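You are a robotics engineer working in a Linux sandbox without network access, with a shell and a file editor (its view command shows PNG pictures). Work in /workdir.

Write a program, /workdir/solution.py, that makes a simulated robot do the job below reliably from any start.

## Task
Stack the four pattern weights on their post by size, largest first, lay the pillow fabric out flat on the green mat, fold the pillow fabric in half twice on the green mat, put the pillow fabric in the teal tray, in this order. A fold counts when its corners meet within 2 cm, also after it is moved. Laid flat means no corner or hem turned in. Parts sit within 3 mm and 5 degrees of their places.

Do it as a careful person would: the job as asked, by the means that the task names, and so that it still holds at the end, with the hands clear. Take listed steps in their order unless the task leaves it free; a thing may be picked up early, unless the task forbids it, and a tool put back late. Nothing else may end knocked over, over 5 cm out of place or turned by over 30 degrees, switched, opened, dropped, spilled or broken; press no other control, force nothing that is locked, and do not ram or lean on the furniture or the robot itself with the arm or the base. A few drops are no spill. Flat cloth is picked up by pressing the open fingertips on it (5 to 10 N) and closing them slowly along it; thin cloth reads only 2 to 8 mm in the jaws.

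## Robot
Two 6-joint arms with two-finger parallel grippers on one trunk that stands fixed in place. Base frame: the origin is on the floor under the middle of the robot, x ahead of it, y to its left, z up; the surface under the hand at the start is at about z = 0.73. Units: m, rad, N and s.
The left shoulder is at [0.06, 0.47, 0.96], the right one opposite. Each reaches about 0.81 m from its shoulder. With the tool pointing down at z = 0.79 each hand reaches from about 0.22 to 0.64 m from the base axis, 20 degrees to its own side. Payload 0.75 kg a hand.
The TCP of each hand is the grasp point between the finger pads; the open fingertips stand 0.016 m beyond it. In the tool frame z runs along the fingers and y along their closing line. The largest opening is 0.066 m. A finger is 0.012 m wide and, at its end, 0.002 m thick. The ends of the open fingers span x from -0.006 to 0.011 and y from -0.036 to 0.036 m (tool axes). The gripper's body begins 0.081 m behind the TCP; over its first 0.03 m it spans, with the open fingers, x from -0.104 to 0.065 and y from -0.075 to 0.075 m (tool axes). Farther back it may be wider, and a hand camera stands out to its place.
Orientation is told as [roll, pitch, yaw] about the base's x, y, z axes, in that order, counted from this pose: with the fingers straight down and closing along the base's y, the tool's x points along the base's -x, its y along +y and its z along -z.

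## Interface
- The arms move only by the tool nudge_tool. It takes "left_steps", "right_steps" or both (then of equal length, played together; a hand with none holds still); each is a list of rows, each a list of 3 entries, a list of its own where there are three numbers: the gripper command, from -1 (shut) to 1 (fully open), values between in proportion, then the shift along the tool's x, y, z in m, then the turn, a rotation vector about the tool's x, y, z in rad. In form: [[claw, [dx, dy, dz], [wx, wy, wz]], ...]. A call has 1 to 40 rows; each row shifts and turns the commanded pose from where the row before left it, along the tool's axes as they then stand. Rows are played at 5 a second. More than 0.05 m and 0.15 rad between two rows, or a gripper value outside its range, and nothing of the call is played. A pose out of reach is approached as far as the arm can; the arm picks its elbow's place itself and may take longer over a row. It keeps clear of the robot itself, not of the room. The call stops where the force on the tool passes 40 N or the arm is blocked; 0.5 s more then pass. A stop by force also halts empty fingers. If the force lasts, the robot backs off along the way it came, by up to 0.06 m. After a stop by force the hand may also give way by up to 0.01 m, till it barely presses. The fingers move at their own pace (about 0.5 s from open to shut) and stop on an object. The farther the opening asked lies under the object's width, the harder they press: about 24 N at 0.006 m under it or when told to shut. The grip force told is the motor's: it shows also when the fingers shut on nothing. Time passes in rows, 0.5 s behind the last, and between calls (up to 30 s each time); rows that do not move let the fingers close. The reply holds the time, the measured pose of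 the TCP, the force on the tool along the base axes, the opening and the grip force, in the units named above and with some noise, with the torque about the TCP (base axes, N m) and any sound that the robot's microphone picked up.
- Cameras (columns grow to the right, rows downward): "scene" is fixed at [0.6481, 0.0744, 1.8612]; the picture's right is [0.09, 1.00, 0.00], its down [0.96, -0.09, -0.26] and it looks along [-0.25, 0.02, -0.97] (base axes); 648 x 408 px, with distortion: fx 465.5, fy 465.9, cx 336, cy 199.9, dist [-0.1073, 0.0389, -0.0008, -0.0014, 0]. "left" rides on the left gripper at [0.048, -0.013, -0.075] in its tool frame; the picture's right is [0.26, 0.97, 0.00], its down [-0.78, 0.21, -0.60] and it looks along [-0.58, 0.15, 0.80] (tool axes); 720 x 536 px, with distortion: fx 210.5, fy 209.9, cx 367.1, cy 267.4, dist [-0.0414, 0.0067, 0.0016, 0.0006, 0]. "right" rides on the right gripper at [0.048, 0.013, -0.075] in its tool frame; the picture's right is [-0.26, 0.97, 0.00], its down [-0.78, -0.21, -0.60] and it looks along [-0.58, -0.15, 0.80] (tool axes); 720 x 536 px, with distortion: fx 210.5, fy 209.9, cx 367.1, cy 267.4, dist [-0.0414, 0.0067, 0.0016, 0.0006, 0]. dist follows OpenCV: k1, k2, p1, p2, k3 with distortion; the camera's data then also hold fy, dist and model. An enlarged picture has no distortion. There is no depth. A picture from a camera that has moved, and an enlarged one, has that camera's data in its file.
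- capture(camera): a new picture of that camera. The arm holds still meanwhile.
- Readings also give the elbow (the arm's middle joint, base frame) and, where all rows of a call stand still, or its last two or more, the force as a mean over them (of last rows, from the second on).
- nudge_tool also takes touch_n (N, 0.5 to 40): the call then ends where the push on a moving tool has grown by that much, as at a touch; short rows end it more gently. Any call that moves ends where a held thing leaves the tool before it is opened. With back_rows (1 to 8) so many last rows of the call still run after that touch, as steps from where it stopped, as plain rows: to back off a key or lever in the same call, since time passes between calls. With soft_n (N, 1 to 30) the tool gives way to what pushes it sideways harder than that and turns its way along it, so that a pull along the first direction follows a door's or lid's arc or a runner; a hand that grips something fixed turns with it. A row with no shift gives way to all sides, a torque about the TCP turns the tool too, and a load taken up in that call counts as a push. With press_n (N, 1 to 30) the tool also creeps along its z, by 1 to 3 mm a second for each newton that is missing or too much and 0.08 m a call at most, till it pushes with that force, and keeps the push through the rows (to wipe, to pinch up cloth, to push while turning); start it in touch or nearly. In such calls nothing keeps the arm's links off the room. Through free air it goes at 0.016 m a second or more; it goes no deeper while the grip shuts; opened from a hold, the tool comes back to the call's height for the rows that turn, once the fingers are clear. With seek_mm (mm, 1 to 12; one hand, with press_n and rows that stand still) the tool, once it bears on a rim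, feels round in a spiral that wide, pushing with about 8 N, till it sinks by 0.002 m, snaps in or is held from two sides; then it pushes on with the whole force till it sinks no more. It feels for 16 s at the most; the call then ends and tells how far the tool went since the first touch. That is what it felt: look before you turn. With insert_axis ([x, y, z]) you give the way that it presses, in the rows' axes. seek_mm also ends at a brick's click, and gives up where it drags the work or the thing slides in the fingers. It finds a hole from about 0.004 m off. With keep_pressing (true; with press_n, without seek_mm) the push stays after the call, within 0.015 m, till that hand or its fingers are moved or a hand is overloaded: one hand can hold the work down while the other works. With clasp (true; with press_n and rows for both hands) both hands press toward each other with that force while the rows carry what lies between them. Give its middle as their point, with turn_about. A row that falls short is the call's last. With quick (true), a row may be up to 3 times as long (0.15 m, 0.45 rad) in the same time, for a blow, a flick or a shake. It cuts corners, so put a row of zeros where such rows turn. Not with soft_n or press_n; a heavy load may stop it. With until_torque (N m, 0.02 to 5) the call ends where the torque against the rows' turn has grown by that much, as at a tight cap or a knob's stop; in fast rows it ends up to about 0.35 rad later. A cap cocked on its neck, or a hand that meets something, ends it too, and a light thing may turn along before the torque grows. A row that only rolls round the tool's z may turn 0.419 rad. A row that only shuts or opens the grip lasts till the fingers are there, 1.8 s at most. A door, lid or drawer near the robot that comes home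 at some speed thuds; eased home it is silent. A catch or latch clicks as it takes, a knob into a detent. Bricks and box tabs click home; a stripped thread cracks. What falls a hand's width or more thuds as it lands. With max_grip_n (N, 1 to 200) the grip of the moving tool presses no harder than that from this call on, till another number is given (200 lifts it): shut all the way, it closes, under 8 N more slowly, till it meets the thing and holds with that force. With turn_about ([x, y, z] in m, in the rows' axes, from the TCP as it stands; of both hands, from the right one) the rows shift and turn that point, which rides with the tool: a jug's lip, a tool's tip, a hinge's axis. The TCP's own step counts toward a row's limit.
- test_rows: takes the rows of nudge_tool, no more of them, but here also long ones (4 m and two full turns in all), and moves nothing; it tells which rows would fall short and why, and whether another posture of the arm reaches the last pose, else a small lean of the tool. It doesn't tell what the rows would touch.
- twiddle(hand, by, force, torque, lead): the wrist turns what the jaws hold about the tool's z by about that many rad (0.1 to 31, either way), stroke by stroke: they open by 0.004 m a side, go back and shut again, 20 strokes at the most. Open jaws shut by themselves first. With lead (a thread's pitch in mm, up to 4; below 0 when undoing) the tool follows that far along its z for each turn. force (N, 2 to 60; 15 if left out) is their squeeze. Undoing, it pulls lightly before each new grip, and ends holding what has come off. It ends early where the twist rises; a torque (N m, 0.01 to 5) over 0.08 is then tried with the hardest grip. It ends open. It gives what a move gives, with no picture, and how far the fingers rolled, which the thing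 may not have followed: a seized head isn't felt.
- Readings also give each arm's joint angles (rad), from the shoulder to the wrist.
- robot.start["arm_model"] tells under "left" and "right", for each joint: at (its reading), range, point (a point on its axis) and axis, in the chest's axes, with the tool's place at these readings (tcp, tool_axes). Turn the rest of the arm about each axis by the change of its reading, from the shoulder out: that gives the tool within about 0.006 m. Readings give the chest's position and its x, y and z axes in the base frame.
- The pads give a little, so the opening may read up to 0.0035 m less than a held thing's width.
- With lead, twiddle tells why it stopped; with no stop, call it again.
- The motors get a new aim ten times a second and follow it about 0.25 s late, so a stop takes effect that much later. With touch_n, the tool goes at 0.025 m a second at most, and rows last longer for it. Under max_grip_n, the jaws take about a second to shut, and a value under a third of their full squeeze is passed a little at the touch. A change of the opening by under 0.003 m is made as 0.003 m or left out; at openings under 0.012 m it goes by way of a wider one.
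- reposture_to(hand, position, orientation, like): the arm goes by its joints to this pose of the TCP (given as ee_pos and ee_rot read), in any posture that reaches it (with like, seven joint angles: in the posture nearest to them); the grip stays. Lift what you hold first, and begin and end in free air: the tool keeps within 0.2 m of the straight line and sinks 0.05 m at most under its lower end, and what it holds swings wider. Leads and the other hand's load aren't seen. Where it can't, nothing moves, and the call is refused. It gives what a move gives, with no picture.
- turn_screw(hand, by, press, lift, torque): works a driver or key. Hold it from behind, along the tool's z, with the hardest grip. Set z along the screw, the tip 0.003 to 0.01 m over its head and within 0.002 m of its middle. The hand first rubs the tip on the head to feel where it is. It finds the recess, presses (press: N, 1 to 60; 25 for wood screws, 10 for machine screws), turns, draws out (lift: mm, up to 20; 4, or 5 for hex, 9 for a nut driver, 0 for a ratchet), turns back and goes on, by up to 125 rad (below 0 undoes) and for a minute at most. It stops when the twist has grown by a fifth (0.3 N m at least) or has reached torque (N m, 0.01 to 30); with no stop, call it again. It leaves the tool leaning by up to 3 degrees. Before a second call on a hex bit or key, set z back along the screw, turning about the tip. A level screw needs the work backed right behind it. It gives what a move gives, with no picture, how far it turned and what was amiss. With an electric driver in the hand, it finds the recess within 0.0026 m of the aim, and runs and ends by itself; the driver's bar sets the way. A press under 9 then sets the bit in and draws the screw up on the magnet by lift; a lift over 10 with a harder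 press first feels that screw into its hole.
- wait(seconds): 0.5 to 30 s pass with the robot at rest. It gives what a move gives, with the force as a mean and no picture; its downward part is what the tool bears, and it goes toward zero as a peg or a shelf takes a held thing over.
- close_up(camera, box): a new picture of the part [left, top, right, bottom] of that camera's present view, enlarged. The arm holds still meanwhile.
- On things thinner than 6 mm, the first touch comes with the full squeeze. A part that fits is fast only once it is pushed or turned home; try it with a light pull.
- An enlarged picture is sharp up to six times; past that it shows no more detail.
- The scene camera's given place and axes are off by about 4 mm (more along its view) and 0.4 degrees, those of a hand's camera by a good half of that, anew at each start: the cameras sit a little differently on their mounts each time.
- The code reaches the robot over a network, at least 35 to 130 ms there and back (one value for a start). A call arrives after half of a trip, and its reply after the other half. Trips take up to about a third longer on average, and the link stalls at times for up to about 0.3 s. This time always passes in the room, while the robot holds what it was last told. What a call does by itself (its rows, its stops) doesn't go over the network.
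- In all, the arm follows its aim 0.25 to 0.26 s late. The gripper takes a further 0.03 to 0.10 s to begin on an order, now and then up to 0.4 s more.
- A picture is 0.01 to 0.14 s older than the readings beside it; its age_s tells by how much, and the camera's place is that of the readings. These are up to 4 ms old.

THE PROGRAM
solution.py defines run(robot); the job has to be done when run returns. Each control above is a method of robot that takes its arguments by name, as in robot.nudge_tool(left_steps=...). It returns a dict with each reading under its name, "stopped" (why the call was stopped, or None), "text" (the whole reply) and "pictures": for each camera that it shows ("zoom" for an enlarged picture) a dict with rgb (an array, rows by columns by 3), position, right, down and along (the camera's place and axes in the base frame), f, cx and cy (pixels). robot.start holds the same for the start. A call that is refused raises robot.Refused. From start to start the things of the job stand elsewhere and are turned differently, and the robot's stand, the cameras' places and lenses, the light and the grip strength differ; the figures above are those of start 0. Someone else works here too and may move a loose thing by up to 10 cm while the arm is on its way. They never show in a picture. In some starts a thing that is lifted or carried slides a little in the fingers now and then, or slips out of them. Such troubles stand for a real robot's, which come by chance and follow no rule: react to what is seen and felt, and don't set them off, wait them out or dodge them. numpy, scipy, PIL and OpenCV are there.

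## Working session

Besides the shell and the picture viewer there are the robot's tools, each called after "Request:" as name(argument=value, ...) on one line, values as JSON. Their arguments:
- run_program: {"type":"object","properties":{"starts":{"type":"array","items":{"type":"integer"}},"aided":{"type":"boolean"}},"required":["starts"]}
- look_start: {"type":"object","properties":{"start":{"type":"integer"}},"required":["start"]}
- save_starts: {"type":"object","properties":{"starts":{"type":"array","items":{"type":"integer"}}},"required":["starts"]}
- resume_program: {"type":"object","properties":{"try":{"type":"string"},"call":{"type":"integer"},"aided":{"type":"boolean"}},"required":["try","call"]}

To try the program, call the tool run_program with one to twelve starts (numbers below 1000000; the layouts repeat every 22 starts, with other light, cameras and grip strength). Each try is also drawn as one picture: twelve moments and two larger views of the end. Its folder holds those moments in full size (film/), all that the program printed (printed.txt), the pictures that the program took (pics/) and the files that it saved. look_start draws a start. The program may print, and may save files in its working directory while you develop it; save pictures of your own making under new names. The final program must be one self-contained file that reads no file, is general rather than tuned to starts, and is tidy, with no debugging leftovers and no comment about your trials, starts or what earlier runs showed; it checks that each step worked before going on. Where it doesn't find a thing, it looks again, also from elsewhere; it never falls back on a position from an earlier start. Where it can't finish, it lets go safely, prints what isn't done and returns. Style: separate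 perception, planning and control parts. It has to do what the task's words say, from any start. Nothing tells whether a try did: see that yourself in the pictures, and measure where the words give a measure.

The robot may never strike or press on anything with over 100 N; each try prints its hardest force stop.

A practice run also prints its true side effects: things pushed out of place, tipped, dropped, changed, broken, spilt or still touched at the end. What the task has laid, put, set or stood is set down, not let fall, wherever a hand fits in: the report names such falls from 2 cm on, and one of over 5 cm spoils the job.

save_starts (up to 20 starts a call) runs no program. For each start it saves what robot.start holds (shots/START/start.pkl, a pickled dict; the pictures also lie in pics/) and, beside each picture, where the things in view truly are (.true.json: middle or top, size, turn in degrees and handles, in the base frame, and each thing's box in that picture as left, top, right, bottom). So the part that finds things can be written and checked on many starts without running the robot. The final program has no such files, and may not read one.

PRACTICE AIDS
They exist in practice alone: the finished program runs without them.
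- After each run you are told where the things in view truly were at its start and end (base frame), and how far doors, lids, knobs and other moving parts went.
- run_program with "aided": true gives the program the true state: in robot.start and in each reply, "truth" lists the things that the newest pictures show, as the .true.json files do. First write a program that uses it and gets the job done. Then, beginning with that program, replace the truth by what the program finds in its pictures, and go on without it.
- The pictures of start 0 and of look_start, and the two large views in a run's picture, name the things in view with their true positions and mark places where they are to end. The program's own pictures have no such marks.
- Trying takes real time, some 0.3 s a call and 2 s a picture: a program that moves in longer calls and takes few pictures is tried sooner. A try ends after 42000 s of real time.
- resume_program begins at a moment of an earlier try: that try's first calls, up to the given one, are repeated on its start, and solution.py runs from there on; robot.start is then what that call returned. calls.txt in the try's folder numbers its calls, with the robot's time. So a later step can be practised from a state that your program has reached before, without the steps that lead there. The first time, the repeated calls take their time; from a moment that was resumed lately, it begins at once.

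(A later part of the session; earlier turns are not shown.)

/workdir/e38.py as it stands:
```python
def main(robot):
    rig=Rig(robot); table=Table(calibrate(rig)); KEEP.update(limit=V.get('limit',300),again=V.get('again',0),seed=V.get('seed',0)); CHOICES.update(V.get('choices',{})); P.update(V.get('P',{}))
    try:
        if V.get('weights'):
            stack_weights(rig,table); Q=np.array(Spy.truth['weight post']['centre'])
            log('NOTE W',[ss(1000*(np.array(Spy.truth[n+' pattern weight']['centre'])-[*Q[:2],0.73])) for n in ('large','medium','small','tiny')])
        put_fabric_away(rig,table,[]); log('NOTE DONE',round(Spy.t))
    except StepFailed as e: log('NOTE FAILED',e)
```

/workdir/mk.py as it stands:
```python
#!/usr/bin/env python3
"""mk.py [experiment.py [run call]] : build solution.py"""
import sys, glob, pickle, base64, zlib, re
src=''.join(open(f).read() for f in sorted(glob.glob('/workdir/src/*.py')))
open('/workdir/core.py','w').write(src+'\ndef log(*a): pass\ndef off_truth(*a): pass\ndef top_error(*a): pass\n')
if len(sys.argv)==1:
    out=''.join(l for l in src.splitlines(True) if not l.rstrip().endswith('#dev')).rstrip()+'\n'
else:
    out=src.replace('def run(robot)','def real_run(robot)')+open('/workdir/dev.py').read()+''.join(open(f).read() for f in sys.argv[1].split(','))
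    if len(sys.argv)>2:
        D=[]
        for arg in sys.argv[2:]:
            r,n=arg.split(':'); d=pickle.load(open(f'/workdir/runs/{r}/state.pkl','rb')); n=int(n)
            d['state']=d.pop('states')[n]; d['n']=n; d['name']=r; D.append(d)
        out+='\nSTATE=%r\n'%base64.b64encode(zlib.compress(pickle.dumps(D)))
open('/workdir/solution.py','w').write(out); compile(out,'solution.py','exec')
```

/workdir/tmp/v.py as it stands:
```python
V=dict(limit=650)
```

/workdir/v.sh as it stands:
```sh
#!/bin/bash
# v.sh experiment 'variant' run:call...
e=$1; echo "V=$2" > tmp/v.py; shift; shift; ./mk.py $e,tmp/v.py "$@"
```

```bash
cd /workdir; cat tmp/f2.py; python3 tmp/f2.py 154 155 156 164 169 | cut -c1-220
```

```text
import sys,re; sys.path.insert(0,'/workdir')
from ld import *
ss=lambda v:'['+','.join(f'{x:3.0f}' for x in v)+']'
for r in sum((runs(p+'_*') for p in sys.argv[1:]),[]):
    L=open(f'runs/{r}/log.txt').read().splitlines()
    if not any('NOTE end' in l for l in L): continue
    V=views(r); off=state(r)['keep']['off']; num=lambda l:int(l[1:].split()[0])
    C=lambda v:1000*(np.array(v.truth['pillow fabric']['own_corners'])+off)
    for l in L:
        if 'NOTE near' not in l: continue
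        n=num(l); e=next((num(x) for x in L if 'NOTE end' in x and n<num(x)<n+60),None)
        if e is None: continue
        C0=C([v for v in V if v.n<=n][-1]); k=np.argsort(C0[:,0]); mv=sorted(k[:2],key=lambda i:C0[i,0]); c0,c3=mv; c1,c2=sorted(k[2:],key=lambda i:abs(i-c0)==2)
        pv=[v for v in V if n<v.n<e and v.hand]; sh=[v for v in V if e<v.n<e+8 and v.hand][:3]
        if len(sh)<3: continue
        h=sh[0].hand; a=unit(np.r_[(C0[c2]-C0[c3])[:2],0]); R=np.array([a,-SIDE[h]*np.r_[leftward(a[:2]),0],UP])
        g=[v for v in pv if v.hand==h][-1]; T=lambda v,hh=h:1000*v.tips[hh].point; F=C(sh[2]); S=C(sh[0])
        print(r[:3],r.split('start')[1],n,h[0],len(pv),'o',round(1e4*g.opening[h]),round(1e4*pv[-1].opening[OTHER[h]]),'pre3',ss(R@(C0[c3]-T(g)))[:8],'0',ss(R@(C0[c0]-T(g)))[:8],'held3',ss(R@(C(g)[c3]-T(g))),'0',ss(R@(C(g)[c0]-T(g))),'hand',ss(R@(T(sh[0])-S[c2])),'3',ss(R@(S[c3]-T(sh[0]))),'end3',ss(R@(F[c3]-F[c2])),'0',ss(R@(F[c0]-F[c2])),'1',ss(R@(F[c1]-F[c2]))[:8])
154 91 249 r 2 o 25 45 pre3 [-40,-22 0 [-50,-18 held3 [ -2, -7, 27] 0 [ -0,-15, -1] hand [-62, 22, 19] 3 [  7, -6, 27] end3 [  6,  4,  0] 0 [-30,  7, 17] 1 [ -9,  5
154 92 244 r 2 o 25 42 pre3 [-37,-17 0 [-44,-12 held3 [  0, -8,  3] 0 [ -2, -8, 13] hand [-61, 15, 20] 3 [  1, -7,  3] end3 [-21,  2, 15] 0 [-34, -5, 12] 1 [-12,  2
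154 92 541 r 2 o 22 34 pre3 [-36,-19 0 [-43,-15 held3 [ -1, -6, 24] 0 [  1, -4, -4] hand [-60, 12, 19] 3 [  7, -8, 22] end3 [-13,  4,  8] 0 [-28, 10, 21] 1 [-28, 15
154 92 926 l 2 o 25 34 pre3 [-33,-13 0 [-45,-15 held3 [  2,-10, 26] 0 [  1, -9, -2] hand [-59,  7, 18] 3 [  8,-13, 23] end3 [ -7,  3,  3] 0 [-24, -5, 20] 1 [-10, -3
154 93 389 l 2 o 24 31 pre3 [-37,-19 0 [-49,-21 held3 [  1, -8, 29] 0 [  0,-12, -1] hand [-68,  6, 21] 3 [ 11, -8, 25] end3 [ -2,  5,  1] 0 [-25, -5, 17] 1 [-14,  0
154 93 1249 l 2 o 26 36 pre3 [-33,-25 0 [-46,-21 held3 [  1,-15, 31] 0 [ -0,-13, -1] hand [-59, 19, 15] 3 [ 10,-14, 27] end3 [-22,  2,  0] 0 [-47,  8, 29] 1 [ -7,  2
154 94 263 r 2 o 22 38 pre3 [-39,-13 0 [-48,-10 held3 [ -3,  2, 31] 0 [ -1,-10, -1] hand [-59, 15, 12] 3 [  9,  2, 29] end3 [  6,  6, -1] 0 [-17,  5, 14] 1 [-11,  5
154 95 261 r 3 o 24 24 pre3 [-38,-10 0 [-47,-12 held3 [ -2,-12, 13] 0 [-38,  4, -5] hand [-54, 13, 19] 3 [  3,-13, 12] end3 [-10, -1, 11] 0 [-157, 56, 16] 1 [ -9, 10
154 96 307 r 4 o 44 22 pre3 [-40,-18 0 [-45,-13 held3 [ -3,-15,  4] 0 [ -1,-13, -1] hand [-55, 19, 20] 3 [ -3,-16,  6] end3 [-17, -6,  9] 0 [-29, -2, 12] 1 [ -4, 19
154 96 982 l 2 o 33 44 pre3 [-22,-13 0 [-45,-16 held3 [  2,-16, 31] 0 [ -1,-17,  6] hand [-60, 14, 19] 3 [ 12,-13, 30] end3 [-11, -2,  2] 0 [-31, -6, 15] 1 [ -7,  1
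154 98 886 l 4 o 32 44 pre3 [-22,-19 0 [-33,-17 held3 [  3, -9, 33] 0 [  1,-14,  1] hand [-67, -1, -1] 3 [ 14, -9, 33] end3 [-78, -2, 35] 0 [-95,-16,  5] 1 [-29, 20
154 99 266 r 2 o 29 32 pre3 [-38,-17 0 [-44,-14 held3 [  1,-16, 12] 0 [  1,-17,  3] hand [-59, 13, 19] 3 [  4,-16, 11] end3 [ -7, -4,  9] 0 [-28, -8, 14] 1 [-10,  5
154 168 232 r 2 o 27 37 pre3 [-38,-18 0 [-49,-14 held3 [ -3, -3, 30] 0 [ -1, -9, -2] hand [-56, 19, 20] 3 [  7, -4, 29] end3 [-117, 16,  9] 0 [-122, 13,  3] 1 [ -9,  7
154 168 497 l 2 o 22 46 pre3 [-41,-16 0 [-46,-12 held3 [ -1, -7, 16] 0 [ -1,-10,  4] hand [-63, 18, 21] 3 [  5, -7, 14] end3 [ -5,  7, 11] 0 [-26,  3,  9] 1 [ -5,  3
154 171 1173 r 2 o 24 48 pre3 [-25,-12 0 [-42,-17 held3 [  1, -6, 31] 0 [ -1,  2, 15] hand [-60, 12, 18] 3 [ 10, -7, 29] end3 [-17, -0,  4] 0 [-26,  1, 17] 1 [-43, 30
154 174 233 r 2 o 27 35 pre3 [-38,-14 0 [-46, -9 held3 [ -3, -4, 32] 0 [ -2,-12, -3] hand [-59, 15, 22] 3 [ 10, -6, 29] end3 [  3,  1,  2] 0 [-32, -3, 21] 1 [ -9,  5
154 174 528 r 2 o 24 35 pre3 [-30,-20 0 [-45,-12 held3 [ -2,-15, 27] 0 [ -1,-11, -2] hand [-54, 15,  7] 3 [  6,-18, 25] end3 [-15, -4,  7] 0 [-48, -4,  9] 1 [-25, 26
155 178 167 r 2 o 22 50 pre3 [-39,-13 0 [-49,-11 held3 [ -3,  0, 31] 0 [ -0,-12, -3] hand [-61, 23, 20] 3 [  7,  0, 30] end3 [  2, 11,  1] 0 [-54,  9,  7] 1 [-11,  5
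155 180 218 l 3 o 22 48 pre3 [-32,-18 0 [-42,-18 held3 [  2,-11, 29] 0 [ -1, -8, 21] hand [-60, 13, 18] 3 [ 11,-14, 25] end3 [  1,  9,  0] 0 [ -8,  2,  5] 1 [-11, -3
155 181 282 r 2 o 24 32 pre3 [-32,-16 0 [-44,-14 held3 [ -4,  7, 23] 0 [  0, -5, -2] hand [-58, 21, 20] 3 [  4,  7, 24] end3 [ -0, 22, 10] 0 [-15, 14, 17] 1 [-10,  5
155 186 222 r 2 o 24 37 pre3 [-29,-28 0 [-44,-15 held3 [  1,-16, 31] 0 [ -0,-13, 12] hand [-57, 23, 20] 3 [ 11,-19, 27] end3 [-81,  6, 17] 0 [-88, 19,  8] 1 [-14,  5
155 188 194 r 2 o 23 34 pre3 [-40,-16 0 [-49,-14 held3 [  1, -4, 28] 0 [ -0, -8, -3] hand [-56, 24, 20] 3 [  9, -4, 26] end3 [ -1, 12,  1] 0 [-18, 13, 19] 1 [-12,  2
155 189 148 r 2 o 29 38 pre3 [-41,-12 0 [-49, -8 held3 [ -3, -4, 27] 0 [ -1, -5, -3] hand [-58, 16, 17] 3 [  8, -5, 27] end3 [ -8,  9,  2] 0 [-21, 12, 13] 1 [ -7,  3
155 190 182 r 2 o 24 44 pre3 [-36,-13 0 [-46,-11 held3 [ -1,  7, 29] 0 [ -0,-10, -3] hand [-56, 24, 18] 3 [ 12,  6, 26] end3 [ -8, 20,  3] 0 [-39, 16, 25] 1 [ -7,  5
156 200 231 r 2 o 78 36 pre3 [-41,-13 0 [-48,-13 held3 [ -5, -6, 18] 0 [ -4, -2, -4] hand [-50, 17, 20] 3 [  2, -6, 18] end3 [-80,  8,  3] 0 [-100, 57, 18] 1 [ -7,  9
156 201 214 r 2 o 77 48 pre3 [-40,-15 0 [-47,-16 held3 [ -3, -9, -1] 0 [-32, -6, -0] hand [-63, 17, 18] 3 [ -3, -9, -0] end3 [-31,  7, 18] 0 [-151, 51, 11] 1 [ -7,  6
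156 203 147 r 2 o 24 51 pre3 [-36,-14 0 [-48,-13 held3 [  0, -5, 30] 0 [ -1,-14, -2] hand [-53, 18, 17] 3 [ 11, -5, 28] end3 [ -3,  8,  4] 0 [-29,  5, 24] 1 [-11,  6
156 204 294 r 4 o 31 41 pre3 [-35,-18 0 [-40,-14 held3 [ -2, -7, 22] 0 [ -2,-15,  6] hand [-58, 20, 13] 3 [  5, -6, 22] end3 [  4,  8,  3] 0 [ -4,  1, 18] 1 [ -6, 10
156 205 216 r 2 o 28 34 pre3 [-45,-15 0 [-56,-10 held3 [ -1,-12, 12] 0 [ -2,-17,  8] hand [-50, 18, 19] 3 [  2,-12, 11] end3 [-16,  4, 18] 0 [-22,  3, 33] 1 [ -6, 11
156 207 154 r 2 o 91 42 pre3 [-36,-12 0 [-45,-10 held3 [ -6,-12, 18] 0 [ -3, -9, -2] hand [-51, 16, 19] 3 [  0,-12, 20] end3 [ -9, -1,  7] 0 [-31, -1, 16] 1 [ -9,  5
156 208 306 r 2 o 23 38 pre3 [-37,-15 0 [-40,-16 held3 [ -2, -5, 30] 0 [  1,-14, -2] hand [-54, 16, 18] 3 [  6,-10, 28] end3 [-19,  0, 15] 0 [-39, -2, 20] 1 [ -8,  6
156 209 205 r 2 o 22 29 pre3 [-41,-13 0 [-47,-12 held3 [  2,-11, 27] 0 [  1,-15, -2] hand [-50, 16, 19] 3 [ 11,-11, 25] end3 [ -6, 18,  3] 0 [-27, 22, 20] 1 [ -7,  9
156 209 360 l 2 o 78 35 pre3 [-37,-18 0 [-44,-18 held3 [ -6, -2, 26] 0 [ -2,-12, -0] hand [-59, 18, 21] 3 [  4, -2, 26] end3 [ -6,  6,  5] 0 [-37,  6, 24] 1 [ -9,  2
156 210 203 r 2 o 26 46 pre3 [-38,-19 0 [-49,-17 held3 [ -0, -1, 28] 0 [ -0,-12, -4] hand [-53, 22, 19] 3 [  9, -2, 26] end3 [ 13, 10,  3] 0 [-20,  7, 19] 1 [ -7, 12
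156 211 157 r 2 o 27 42 pre3 [-39,-13 0 [-53,-11 held3 [ -2, -8, 32] 0 [ -2,-13, -1] hand [-56, 25, 21] 3 [  9, -9, 29] end3 [ -5,  6,  3] 0 [-27,  7, 20] 1 [-13,  1
164 220 170 r 5 o 30 47 pre3 [-38,-12 0 [-48,-11 held3 [-60, 48, -6] 0 [-85, 60, -9] hand [-38, 39, 22] 3 [-39, 61,-14] end3 [-90,107,  7] 0 [-104,131, 10] 1 [  3, 22
164 221 180 r 2 o 30 44 pre3 [-38,-15 0 [-49,-11 held3 [  0, -9, 30] 0 [ -2,-12, -1] hand [-49, 26, 18] 3 [  9, -9, 26] end3 [ -9, 14,  7] 0 [-32, 13, 19] 1 [ -3,  6
164 221 474 r 4 o 23 27 pre3 [-33,-25 0 [-44,-18 held3 [  0, -9, -0] 0 [  1,-11,-12] hand [-45, 17, 12] 3 [ -1, -9, -1] end3 [-25,  4,  7] 0 [-36, -0, 15] 1 [-11, -1
164 222 465 r 2 o 26 36 pre3 [-39,-20 0 [-47,-16 held3 [ -3,-12, 25] 0 [ -1,-12, -1] hand [-50, 16, 16] 3 [  5,-11, 24] end3 [-11,  6, 14] 0 [-45,  7, 19] 1 [-13,  3
164 223 645 r 5 o 28 24 pre3 [-37,-19 0 [-48,-16 held3 [ -3,-11, 26] 0 [ -2,-17,  4] hand [-47, 13,  3] 3 [  5,-13, 24] end3 [-13, -1, -2] 0 [-20, -6,  0] 1 [ -8, -1
164 224 180 r 2 o 26 44 pre3 [-38,-18 0 [-49,-16 held3 [ -0, -1, 31] 0 [ -0,-10, -3] hand [-52, 20, 19] 3 [  7, -1, 30] end3 [  1, 18,  1] 0 [-21,  9, 11] 1 [-10,  5
164 225 156 r 2 o 30 48 pre3 [-37,-15 0 [-45,-13 held3 [  1, -1, 31] 0 [ -0,-10,  5] hand [-54, 20, 21] 3 [ 12, -2, 27] end3 [  0,  3,  1] 0 [-15,  4,  3] 1 [ -7,  8
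164 225 720 l 2 o 93 30 pre3 [-43,-16 0 [-47,-17 held3 [ -5,-10, 14] 0 [-15, -1, -7] hand [-50, 13, 18] 3 [ -1,-10, 14] end3 [-22, 13, 23] 0 [-58, 10, 12] 1 [-10,  1
164 226 446 r 2 o 22 32 pre3 [-32,-21 0 [-47,-18 held3 [  1, -6, 29] 0 [  1, -8, -1] hand [-52,  9, 14] 3 [ 10, -9, 25] end3 [ -5, 12, -2] 0 [-13,  7, 13] 1 [ -9,  1
164 227 330 r 2 o 28 32 pre3 [-38,-16 0 [-49, -9 held3 [ -4, -8, 32] 0 [ -2,-13, -2] hand [-48, 15, 19] 3 [  8, -8, 30] end3 [  3, -5,  0] 0 [ -4,  0, 16] 1 [ -2,  9
164 227 725 l 2 o 96 48 pre3 [-38,-16 0 [-46,-14 held3 [ -6,-12, 11] 0 [ -2,-10,  4] hand [-55, 14, 15] 3 [ -1,-13, 12] end3 [-41,  8, 16] 0 [-30, 10, 12] 1 [ -8,  8
164 228 147 r 2 o 29 43 pre3 [-38,-15 0 [-46,-12 held3 [ -4, -5, 31] 0 [ -1,-11, -1] hand [-54, 20, 20] 3 [  6, -3, 30] end3 [  7,  8, -1] 0 [-35,  1, 18] 1 [ -6,  7
164 229 217 r 2 o 25 36 pre3 [-42,-18 0 [-51,-14 held3 [ -4, -4, 31] 0 [ -2,-12, -2] hand [-55, 21, 21] 3 [  7, -4, 29] end3 [  9, 14,  5] 0 [-16,  1, 13] 1 [ -8,  8
164 229 795 r 4 o 32 29 pre3 [-21,-31 0 [-40,-14 held3 [ -2,-19,  2] 0 [ -2,-14,  4] hand [-47, 17, 11] 3 [ -2,-17,  3] end3 [-26, -7,  9] 0 [-19,  1, 15] 1 [-15, -3
169 240 178 r 2 o 30 46 pre3 [-33,-21 0 [-44,-12 held3 [ -1,-12, 27] 0 [ -1,-13, -2] hand [-52, 20, 16] 3 [  9,-12, 25] end3 [ -9,  4,  7] 0 [-37, -4, 16] 1 [ -8,  3
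169 243 203 l 2 o 24 38 pre3 [-40,-18 0 [-49,-12 held3 [ -0,-12, 26] 0 [ -2, -8, 18] hand [-52, 17, 17] 3 [ 10,-14, 23] end3 [ -2,  4,  2] 0 [ -9,  5,  3] 1 [ -5,  5
169 243 492 r 2 o 28 46 pre3 [-34,-20 0 [-47,-16 held3 [  2,-13, 12] 0 [  1,-13, -1] hand [-54, 15, 13] 3 [  4, -9, 11] end3 [-15,  8,  7] 0 [-40, -1, 19] 1 [-18, -4
169 244 238 r 2 o 27 31 pre3 [-37,-14 0 [-45,-13 held3 [ -5,-10, 29] 0 [ -1,-16, -2] hand [-52, 19, 19] 3 [  6,-11, 29] end3 [-12, 12, 12] 0 [-19, 17, 18] 1 [ -7,  8
169 250 257 r 2 o 24 48 pre3 [-35,-16 0 [-46,-10 held3 [  0, -6, 30] 0 [  0, -1, 26] hand [-54, 20, 19] 3 [ 10, -6, 27] end3 [  7,  6,  2] 0 [-13,  7,  3] 1 [ -5,  4
169 251 307 r 2 o 26 41 pre3 [-34,-20 0 [-44,-20 held3 [  2, -6, 32] 0 [  1,-16, -1] hand [-60, 20, 19] 3 [ 12, -5, 29] end3 [  6,  7,  1] 0 [-25,  1,  5] 1 [ -4, 20
```

```bash
cd /workdir; ./v.sh e38.py "dict(limit=1700,weights=1)"; python3 -m py_compile solution.py && echo ok
```

```text
ok
```

Request:
run_program(starts=[252,253,254,255,256,257,258,259,260,261,262,263], aided=true)

```text
start 252: the program ran to its end; ended at 1793 s after 1190 calls; force stops 0; side effects: none; picture: runs/170_start252/film.png
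truly, at the start (base frame, m): weight post middle [0.583, -0.274, 0.772], turned 79.0 degrees; large pattern weight middle [0.467, -0.388, 0.744], turned -84.0 degrees; medium pattern weight middle [0.367, -0.329, 0.744], turned -84.0 degrees; small pattern weight middle [0.375, -0.407, 0.744], turned -84.0 degrees; tiny pattern weight middle [0.477, -0.314, 0.744], turned 145.0 degrees; pillow fabric middle [0.664, 0.413, 0.753], its own corners [[0.736, 0.513, 0.745], [0.564, 0.493, 0.739], [0.577, 0.319, 0.739], [0.778, 0.345, 0.747]], 27% lying open; green mat top [0.525, 0.025, 0.73], turned 90.0 degrees; fabric tray top [0.407, 0.382, 0.734], turned -88.0 degrees; teal tray middle [0.407, 0.382, 0.75], turned -88.0 degrees; pattern weight tray middle [0.417, -0.363, 0.736], turned -84.0 degrees; remnant basket middle [0.665, 0.41, 0.76], turned -84.0 degrees
truly, at the end (base frame, m): weight post middle [0.583, -0.274, 0.772], turned 79.0 degrees; large pattern weight middle [0.583, -0.275, 0.751], turned -85.0 degrees; medium pattern weight middle [0.583, -0.275, 0.765], turned -118.0 degrees; small pattern weight middle [0.583, -0.275, 0.779], turned -76.0 degrees; tiny pattern weight middle [0.583, -0.275, 0.793], turned 152.0 degrees; pillow fabric middle [0.407, 0.377, 0.738], its own corners [[0.335, 0.265, 0.735], [0.345, 0.271, 0.741], [0.334, 0.293, 0.742], [0.338, 0.27, 0.735]], 26% lying open; green mat top [0.525, 0.025, 0.73], turned 90.0 degrees; fabric tray top [0.407, 0.382, 0.734], turned -88.0 degrees; teal tray middle [0.407, 0.382, 0.75], turned -88.0 degrees; pattern weight tray middle [0.417, -0.363, 0.736], turned -84.0 degrees

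start 253: the program ran to its end; ended at 1722 s after 1192 calls; force stops 0; side effects: pillow fabric is still touched; picture: runs/170_start253/film.png
truly, at the start (base frame, m): weight post middle [0.55, -0.311, 0.772], turned -159.0 degrees; large pattern weight middle [0.385, -0.442, 0.744], turned -89.0 degrees; medium pattern weight middle [0.291, -0.376, 0.744], turned -89.0 degrees; small pattern weight middle [0.277, -0.453, 0.744], turned -16.0 degrees; tiny pattern weight middle [0.394, -0.366, 0.744], turned 1.0 degrees; pillow fabric middle [0.659, 0.388, 0.753], its own corners [[0.718, 0.496, 0.745], [0.55, 0.454, 0.739], [0.584, 0.283, 0.739], [0.78, 0.334, 0.747]], 27% lying open; green mat top [0.475, -0.025, 0.73], turned 90.0 degrees; fabric tray top [0.379, 0.34, 0.734], turned -80.0 degrees; teal tray middle [0.379, 0.34, 0.75], turned -80.0 degrees
truly, at the end (base frame, m): weight post middle [0.56, -0.205, 0.772], turned -159.0 degrees; large pattern weight middle [0.56, -0.205, 0.751], turned -87.0 degrees; medium pattern weight middle [0.56, -0.205, 0.765], turned -106.0 degrees; small pattern weight middle [0.56, -0.205, 0.779], turned 25.0 degrees; tiny pattern weight middle [0.559, -0.205, 0.793], turned -4.0 degrees; pillow fabric middle [0.57, -0.058, 0.754], its own corners [[0.416, 0.031, 0.744], [0.563, -0.24, 0.85], [0.536, -0.166, 0.744], [0.626, 0.17, 0.731]], 45% lying open; green mat top [0.475, -0.025, 0.73], turned 90.0 degrees; fabric tray top [0.379, 0.34, 0.734], turned -80.0 degrees; pattern weight tray middle [0.337, -0.413, 0.736], turned -89.0 degrees; teal tray middle [0.379, 0.34, 0.75], turned -80.0 degrees

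start 254: the program ran to its end; ended at 230 s after 213 calls; force stops 0; side effects: pw tiny is still touched; picture: runs/170_start254/film.png
truly, at the start (base frame, m): weight post middle [0.611, -0.281, 0.772], turned -6.0 degrees; large pattern weight middle [0.476, -0.364, 0.744], turned -85.0 degrees; medium pattern weight middle [0.377, -0.305, 0.744], turned -85.0 degrees; small pattern weight middle [0.385, -0.383, 0.744], turned -85.0 degrees; tiny pattern weight middle [0.455, -0.307, 0.744], turned 6.0 degrees; pillow fabric middle [0.657, 0.45, 0.753], its own corners [[0.732, 0.547, 0.745], [0.56, 0.533, 0.739], [0.566, 0.359, 0.739], [0.767, 0.377, 0.747]], 27% lying open; green mat top [0.525, 0.025, 0.73], turned 90.0 degrees; fabric tray top [0.406, 0.435, 0.734], turned -88.0 degrees; teal tray middle [0.406, 0.435, 0.75], turned -88.0 degrees; pattern weight tray middle [0.427, -0.339, 0.736], turned -85.0 degrees; remnant basket middle [0.658, 0.447, 0.76], turned -87.0 degrees
truly, at the end (base frame, m): weight post middle [0.656, -0.272, 0.772], turned -12.0 degrees; large pattern weight middle [0.657, -0.271, 0.751], turned -56.0 degrees; medium pattern weight middle [0.656, -0.272, 0.765], turned -89.0 degrees; small pattern weight middle [0.656, -0.271, 0.779], turned -57.0 degrees; tiny pattern weight middle [0.656, -0.272, 0.793], turned 32.0 degrees; pillow fabric middle [0.657, 0.45, 0.753], its own corners [[0.732, 0.547, 0.745], [0.56, 0.533, 0.739], [0.566, 0.359, 0.739], [0.767, 0.377, 0.747]], 27% lying open; green mat top [0.525, 0.025, 0.73], turned 90.0 degrees; fabric tray top [0.406, 0.435, 0.734], turned -88.0 degrees; pattern weight tray middle [0.427, -0.339, 0.736], turned -85.0 degrees; teal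 tray middle [0.406, 0.435, 0.75], turned -88.0 degrees

start 255: the program ran to its end; ended at 1753 s after 1253 calls; force stops 0; side effects: none; picture: runs/170_start255/film.png
truly, at the start (base frame, m): weight post middle [0.573, -0.384, 0.772], turned 38.0 degrees; large pattern weight middle [0.407, -0.437, 0.744], turned -86.0 degrees; medium pattern weight middle [0.309, -0.376, 0.744], turned -86.0 degrees; small pattern weight middle [0.315, -0.454, 0.744], turned -86.0 degrees; tiny pattern weight middle [0.401, -0.36, 0.744], turned -86.0 degrees; pillow fabric middle [0.607, 0.377, 0.753], its own corners [[0.681, 0.475, 0.745], [0.509, 0.459, 0.739], [0.518, 0.285, 0.739], [0.719, 0.306, 0.747]], 27% lying open; green mat top [0.475, -0.025, 0.73], turned 90.0 degrees; fabric tray top [0.357, 0.369, 0.734], turned -91.0 degrees; teal tray middle [0.357, 0.369, 0.75], turned -91.0 degrees; pattern weight tray middle [0.358, -0.41, 0.736], turned -86.0 degrees
truly, at the end (base frame, m): weight post middle [0.572, -0.384, 0.772], turned 38.0 degrees; large pattern weight middle [0.571, -0.384, 0.751], turned -86.0 degrees; medium pattern weight middle [0.572, -0.384, 0.765], turned -130.0 degrees; small pattern weight middle [0.572, -0.385, 0.779], turned -86.0 degrees; tiny pattern weight middle [0.572, -0.384, 0.793], turned -137.0 degrees; pillow fabric middle [0.451, -0.069, 0.733], its own corners [[0.534, -0.284, 0.731], [0.586, 0.123, 0.731], [0.297, 0.136, 0.731], [0.319, -0.283, 0.731]], 93% lying open; green mat top [0.475, -0.025, 0.73], turned 90.0 degrees; fabric tray top [0.357, 0.369, 0.734], turned -91.0 degrees; teal tray middle [0.357, 0.369, 0.75], turned -91.0 degrees; pattern weight tray middle [0.358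, -0.41, 0.736], turned -86.0 degrees

start 256: the program ran to its end; ended at 824 s after 584 calls; force stops 0; side effects: none; picture: runs/170_start256/film.png
truly, at the start (base frame, m): weight post middle [0.538, -0.327, 0.772], turned -24.0 degrees; large pattern weight middle [0.376, -0.44, 0.744], turned -41.0 degrees; medium pattern weight middle [0.298, -0.362, 0.744], turned -91.0 degrees; small pattern weight middle [0.296, -0.44, 0.744], turned -91.0 degrees; tiny pattern weight middle [0.367, -0.346, 0.744], turned 179.0 degrees; pillow fabric middle [0.627, 0.394, 0.753], its own corners [[0.733, 0.456, 0.745], [0.567, 0.507, 0.739], [0.509, 0.343, 0.739], [0.703, 0.285, 0.747]], 28% lying open; green mat top [0.475, -0.025, 0.73], turned 90.0 degrees; fabric tray top [0.37, 0.39, 0.734], turned -90.0 degrees; pattern weight tray middle [0.343, -0.401, 0.736], turned -91.0 degrees; teal tray middle [0.37, 0.39, 0.75], turned -90.0 degrees
truly, at the end (base frame, m): weight post middle [0.536, -0.327, 0.772], turned -24.0 degrees; large pattern weight middle [0.536, -0.327, 0.751], turned -70.0 degrees; medium pattern weight middle [0.536, -0.327, 0.765], turned -119.0 degrees; small pattern weight middle [0.535, -0.327, 0.779], turned -109.0 degrees; tiny pattern weight middle [0.536, -0.328, 0.793], turned 117.0 degrees; pillow fabric middle [0.368, 0.385, 0.738], its own corners [[0.29, 0.288, 0.743], [0.288, 0.292, 0.735], [0.284, 0.284, 0.737], [0.295, 0.287, 0.742]], 26% lying open; green mat top [0.475, -0.025, 0.73], turned 90.0 degrees; fabric tray top [0.37, 0.39, 0.734], turned -90.0 degrees; teal tray middle [0.37, 0.39, 0.75], turned -90.0 degrees; remnant basket middle [0.627, 0.391, 0.76], turned -108.0 degrees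; pattern weight tray middle [0.343, -0.401, 0.736], turned -91.0 degrees

start 257: the program ran to its end; ended at 740 s after 524 calls; force stops 0; side effects: none; picture: runs/170_start257/film.png
truly, at the start (base frame, m): weight post middle [0.581, -0.327, 0.772], turned 149.0 degrees; large pattern weight middle [0.412, -0.375, 0.744], turned -90.0 degrees; medium pattern weight middle [0.319, -0.307, 0.744], turned -90.0 degrees; small pattern weight middle [0.319, -0.385, 0.744], turned -90.0 degrees; tiny pattern weight middle [0.433, -0.287, 0.744], turned -94.0 degrees; pillow fabric middle [0.671, 0.464, 0.753], its own corners [[0.733, 0.571, 0.745], [0.563, 0.534, 0.739], [0.593, 0.362, 0.739], [0.79, 0.407, 0.747]], 27% lying open; green mat top [0.475, 0.025, 0.73], turned 90.0 degrees; fabric tray top [0.386, 0.445, 0.734], turned -93.0 degrees; pattern weight tray middle [0.365, -0.345, 0.736], turned -90.0 degrees; teal tray middle [0.386, 0.445, 0.75], turned -93.0 degrees
truly, at the end (base frame, m): weight post middle [0.58, -0.326, 0.772], turned 149.0 degrees; large pattern weight middle [0.58, -0.326, 0.751], turned -89.0 degrees; medium pattern weight middle [0.58, -0.326, 0.765], turned -113.0 degrees; small pattern weight middle [0.581, -0.326, 0.779], turned -114.0 degrees; tiny pattern weight middle [0.581, -0.326, 0.793], turned -118.0 degrees; pillow fabric middle [0.393, 0.446, 0.739], its own corners [[0.31, 0.35, 0.738], [0.319, 0.343, 0.735], [0.31, 0.345, 0.735], [0.312, 0.352, 0.737]], 26% lying open; green mat top [0.475, 0.025, 0.73], turned 90.0 degrees; fabric tray top [0.386, 0.445, 0.734], turned -93.0 degrees; teal tray middle [0.386, 0.445, 0.75], turned -93.0 degrees; remnant basket middle [0.672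, 0.462, 0.76], turned -79.0 degrees; pattern weight tray middle [0.366, -0.345, 0.736], turned -90.0 degrees

start 258: the program ran to its end; ended at 1631 s after 1293 calls; force stops 0; side effects: pillow fabric on the floor; picture: runs/170_start258/film.png
truly, at the start (base frame, m): weight post middle [0.544, -0.306, 0.772], turned 114.0 degrees; large pattern weight middle [0.413, -0.442, 0.744], turned -95.0 degrees; medium pattern weight middle [0.327, -0.365, 0.744], turned -95.0 degrees; small pattern weight middle [0.32, -0.443, 0.744], turned -95.0 degrees; tiny pattern weight middle [0.398, -0.353, 0.744], turned 51.0 degrees; pillow fabric middle [0.684, 0.364, 0.753], its own corners [[0.747, 0.47, 0.745], [0.577, 0.434, 0.739], [0.606, 0.262, 0.739], [0.804, 0.306, 0.747]], 27% lying open; green mat top [0.475, -0.025, 0.73], turned 90.0 degrees; fabric tray top [0.37, 0.356, 0.734], turned -90.0 degrees; teal tray middle [0.37, 0.356, 0.75], turned -90.0 degrees; pattern weight tray middle [0.369, -0.407, 0.736], turned -95.0 degrees
truly, at the end (base frame, m): weight post middle [0.544, -0.306, 0.772], turned 114.0 degrees; large pattern weight middle [0.543, -0.306, 0.751], turned -94.0 degrees; medium pattern weight middle [0.544, -0.306, 0.765], turned -107.0 degrees; small pattern weight middle [0.543, -0.306, 0.779], turned -119.0 degrees; tiny pattern weight middle [0.545, -0.306, 0.793], turned -1.0 degrees; pillow fabric middle [0.257, -0.143, 0.013], its own corners [[0.334, -0.27, 0.009], [0.244, -0.077, 0.026], [0.3, 0.025, 0.006], [0.135, -0.282, 0.03]], 29% lying open; green mat top [0.475, -0.025, 0.73], turned 90.0 degrees; fabric tray top [0.37, 0.356, 0.734], turned -90.0 degrees; teal tray middle [0.37,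 0.356, 0.75], turned -90.0 degrees; pattern weight tray middle [0.369, -0.407, 0.736], turned -95.0 degrees

start 259: the program ran to its end; ended at 1731 s after 1213 calls; force stops 0; side effects: none; picture: runs/170_start259/film.png
truly, at the start (base frame, m): weight post middle [0.508, -0.39, 0.772], turned -176.0 degrees; large pattern weight middle [0.38, -0.424, 0.744], turned -101.0 degrees; medium pattern weight middle [0.302, -0.36, 0.744], turned -94.0 degrees; small pattern weight middle [0.297, -0.438, 0.744], turned -94.0 degrees; tiny pattern weight middle [0.396, -0.358, 0.744], turned -94.0 degrees; pillow fabric middle [0.654, 0.332, 0.753], its own corners [[0.769, 0.375, 0.745], [0.615, 0.454, 0.739], [0.529, 0.303, 0.739], [0.71, 0.212, 0.747]], 27% lying open; green mat top [0.475, -0.025, 0.73], turned 90.0 degrees; fabric tray top [0.365, 0.375, 0.734], turned -93.0 degrees; pattern weight tray middle [0.346, -0.401, 0.736], turned -94.0 degrees; teal tray middle [0.365, 0.375, 0.75], turned -93.0 degrees
truly, at the end (base frame, m): weight post middle [0.508, -0.39, 0.772], turned -176.0 degrees; large pattern weight middle [0.507, -0.39, 0.751], turned -101.0 degrees; medium pattern weight middle [0.507, -0.39, 0.765], turned -126.0 degrees; small pattern weight middle [0.508, -0.391, 0.779], turned -94.0 degrees; tiny pattern weight middle [0.508, -0.39, 0.793], turned -140.0 degrees; pillow fabric middle [0.477, -0.046, 0.732], its own corners [[0.363, 0.137, 0.748], [0.321, -0.25, 0.736], [0.622, -0.27, 0.731], [0.629, 0.166, 0.731]], 98% lying open; green mat top [0.475, -0.025, 0.73], turned 90.0 degrees; fabric tray top [0.365, 0.375, 0.734], turned -93.0 degrees; pattern weight tray middle [0.346, -0.401,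 0.736], turned -94.0 degrees; teal tray middle [0.365, 0.375, 0.75], turned -93.0 degrees

start 260: the program ran to its end; ended at 1784 s after 1248 calls; force stops 0; side effects: none; picture: runs/170_start260/film.png
truly, at the start (base frame, m): weight post middle [0.583, -0.378, 0.772], turned -35.0 degrees; large pattern weight middle [0.452, -0.415, 0.744], turned -93.0 degrees; medium pattern weight middle [0.366, -0.35, 0.744], turned 42.0 degrees; small pattern weight middle [0.359, -0.421, 0.744], turned -93.0 degrees; tiny pattern weight middle [0.456, -0.338, 0.744], turned -93.0 degrees; pillow fabric middle [0.634, 0.409, 0.753], its own corners [[0.729, 0.487, 0.745], [0.557, 0.511, 0.739], [0.525, 0.34, 0.739], [0.726, 0.314, 0.747]], 27% lying open; green mat top [0.475, -0.025, 0.73], turned 90.0 degrees; fabric tray top [0.378, 0.379, 0.734], turned -94.0 degrees; pattern weight tray middle [0.407, -0.383, 0.736], turned -93.0 degrees; teal tray middle [0.378, 0.379, 0.75], turned -94.0 degrees
truly, at the end (base frame, m): weight post middle [0.583, -0.378, 0.772], turned -35.0 degrees; large pattern weight middle [0.582, -0.379, 0.751], turned -93.0 degrees; medium pattern weight middle [0.582, -0.379, 0.765], turned 47.0 degrees; small pattern weight middle [0.583, -0.379, 0.779], turned -122.0 degrees; tiny pattern weight middle [0.584, -0.378, 0.793], turned -132.0 degrees; pillow fabric middle [0.394, -0.05, 0.733], its own corners [[0.443, 0.184, 0.731], [0.491, -0.247, 0.731], [0.462, -0.272, 0.735], [0.433, 0.147, 0.731]], 51% lying open; green mat top [0.475, -0.025, 0.73], turned 90.0 degrees; fabric tray top [0.378, 0.379, 0.734], turned -94.0 degrees; teal tray middle [0.378, 0.379, 0.75], turned -94.0 degrees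; pattern weight tray middle [0.407, -0.383, 0.736], turned -93.0 degrees

start 261: the program ran to its end; ended at 969 s after 661 calls; force stops 0; side effects: none; picture: runs/170_start261/film.png
truly, at the start (base frame, m): weight post middle [0.54, -0.35, 0.772], turned 62.0 degrees; large pattern weight middle [0.392, -0.431, 0.744], turned -99.0 degrees; medium pattern weight middle [0.311, -0.349, 0.744], turned -99.0 degrees; small pattern weight middle [0.299, -0.426, 0.744], turned -99.0 degrees; tiny pattern weight middle [0.418, -0.368, 0.744], turned -69.0 degrees; pillow fabric middle [0.664, 0.326, 0.753], its own corners [[0.75, 0.415, 0.745], [0.577, 0.42, 0.739], [0.564, 0.246, 0.739], [0.766, 0.242, 0.747]], 27% lying open; green mat top [0.475, -0.025, 0.73], turned 90.0 degrees; fabric tray top [0.358, 0.355, 0.734], turned -89.0 degrees; pattern weight tray middle [0.351, -0.394, 0.736], turned -99.0 degrees; teal tray middle [0.358, 0.355, 0.75], turned -89.0 degrees
truly, at the end (base frame, m): weight post middle [0.539, -0.35, 0.772], turned 62.0 degrees; large pattern weight middle [0.539, -0.35, 0.751], turned -94.0 degrees; medium pattern weight middle [0.539, -0.35, 0.765], turned -117.0 degrees; small pattern weight middle [0.54, -0.35, 0.779], turned -122.0 degrees; tiny pattern weight middle [0.539, -0.35, 0.793], turned -68.0 degrees; pillow fabric middle [0.35, 0.355, 0.738], its own corners [[0.423, 0.244, 0.735], [0.41, 0.25, 0.737], [0.419, 0.254, 0.739], [0.424, 0.25, 0.735]], 26% lying open; green mat top [0.475, -0.025, 0.73], turned 90.0 degrees; fabric tray top [0.358, 0.355, 0.734], turned -89.0 degrees; teal tray middle [0.358, 0.355, 0.75], turned -89.0 degrees; remnant basket middle [0.665, 0.324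, 0.76], turned -93.0 degrees; pattern weight tray middle [0.351, -0.394, 0.736], turned -99.0 degrees

start 262: the program ran to its end; ended at 1805 s after 1182 calls; force stops 0; side effects: none; picture: runs/170_start262/film.png
truly, at the start (base frame, m): weight post middle [0.549, -0.414, 0.772], turned -23.0 degrees; large pattern weight middle [0.388, -0.441, 0.744], turned -93.0 degrees; medium pattern weight middle [0.299, -0.368, 0.744], turned -93.0 degrees; small pattern weight middle [0.295, -0.446, 0.744], turned -93.0 degrees; tiny pattern weight middle [0.365, -0.366, 0.744], turned 6.0 degrees; pillow fabric middle [0.628, 0.343, 0.753], its own corners [[0.723, 0.421, 0.745], [0.551, 0.446, 0.739], [0.519, 0.274, 0.739], [0.72, 0.248, 0.747]], 28% lying open; green mat top [0.475, -0.025, 0.73], turned 90.0 degrees; fabric tray top [0.377, 0.359, 0.734], turned -86.0 degrees; pattern weight tray middle [0.343, -0.409, 0.736], turned -93.0 degrees; teal tray middle [0.377, 0.359, 0.75], turned -86.0 degrees
truly, at the end (base frame, m): weight post middle [0.549, -0.414, 0.772], turned -23.0 degrees; large pattern weight middle [0.548, -0.414, 0.751], turned -94.0 degrees; medium pattern weight middle [0.549, -0.415, 0.765], turned -122.0 degrees; small pattern weight middle [0.549, -0.414, 0.779], turned -127.0 degrees; tiny pattern weight middle [0.549, -0.414, 0.793], turned -24.0 degrees; pillow fabric middle [0.48, 0.009, 0.732], its own corners [[0.365, 0.219, 0.753], [0.296, -0.174, 0.74], [0.598, -0.219, 0.731], [0.652, 0.194, 0.741]], 95% lying open; green mat top [0.475, -0.025, 0.73], turned 90.0 degrees; fabric tray top [0.377, 0.361, 0.734], turned -86.0 degrees; teal tray middle [0.377, 0.361, 0.75], turned -86.0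 degrees; pattern weight tray middle [0.343, -0.409, 0.736], turned -93.0 degrees

start 263: the program ran to its end; ended at 1808 s after 1234 calls; force stops 0; side effects: none; picture: runs/170_start263/film.png
truly, at the start (base frame, m): weight post middle [0.556, -0.243, 0.772], turned 134.0 degrees; large pattern weight middle [0.404, -0.331, 0.744], turned -93.0 degrees; medium pattern weight middle [0.315, -0.258, 0.744], turned -93.0 degrees; small pattern weight middle [0.317, -0.325, 0.744], turned 107.0 degrees; tiny pattern weight middle [0.377, -0.255, 0.744], turned -66.0 degrees; pillow fabric middle [0.693, 0.452, 0.753], its own corners [[0.734, 0.569, 0.745], [0.575, 0.5, 0.739], [0.636, 0.337, 0.739], [0.822, 0.419, 0.747]], 27% lying open; green mat top [0.475, 0.075, 0.73], turned 90.0 degrees; fabric tray top [0.389, 0.5, 0.734], turned -90.0 degrees; pattern weight tray middle [0.359, -0.299, 0.736], turned -93.0 degrees; teal tray middle [0.389, 0.5, 0.75], turned -90.0 degrees
truly, at the end (base frame, m): weight post middle [0.555, -0.243, 0.772], turned 134.0 degrees; large pattern weight middle [0.554, -0.243, 0.751], turned -88.0 degrees; medium pattern weight middle [0.554, -0.243, 0.765], turned -111.0 degrees; small pattern weight middle [0.555, -0.243, 0.779], turned 102.0 degrees; tiny pattern weight middle [0.555, -0.243, 0.793], turned -84.0 degrees; pillow fabric middle [0.485, 0.134, 0.732], its own corners [[0.323, 0.348, 0.732], [0.332, -0.081, 0.734], [0.64, -0.079, 0.731], [0.613, 0.345, 0.749]], 97% lying open; green mat top [0.475, 0.075, 0.73], turned 90.0 degrees; fabric tray top [0.389, 0.5, 0.734], turned -90.0 degrees; pattern weight tray middle [0.36, -0.3, 0.736], turned -94.0 degrees
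```

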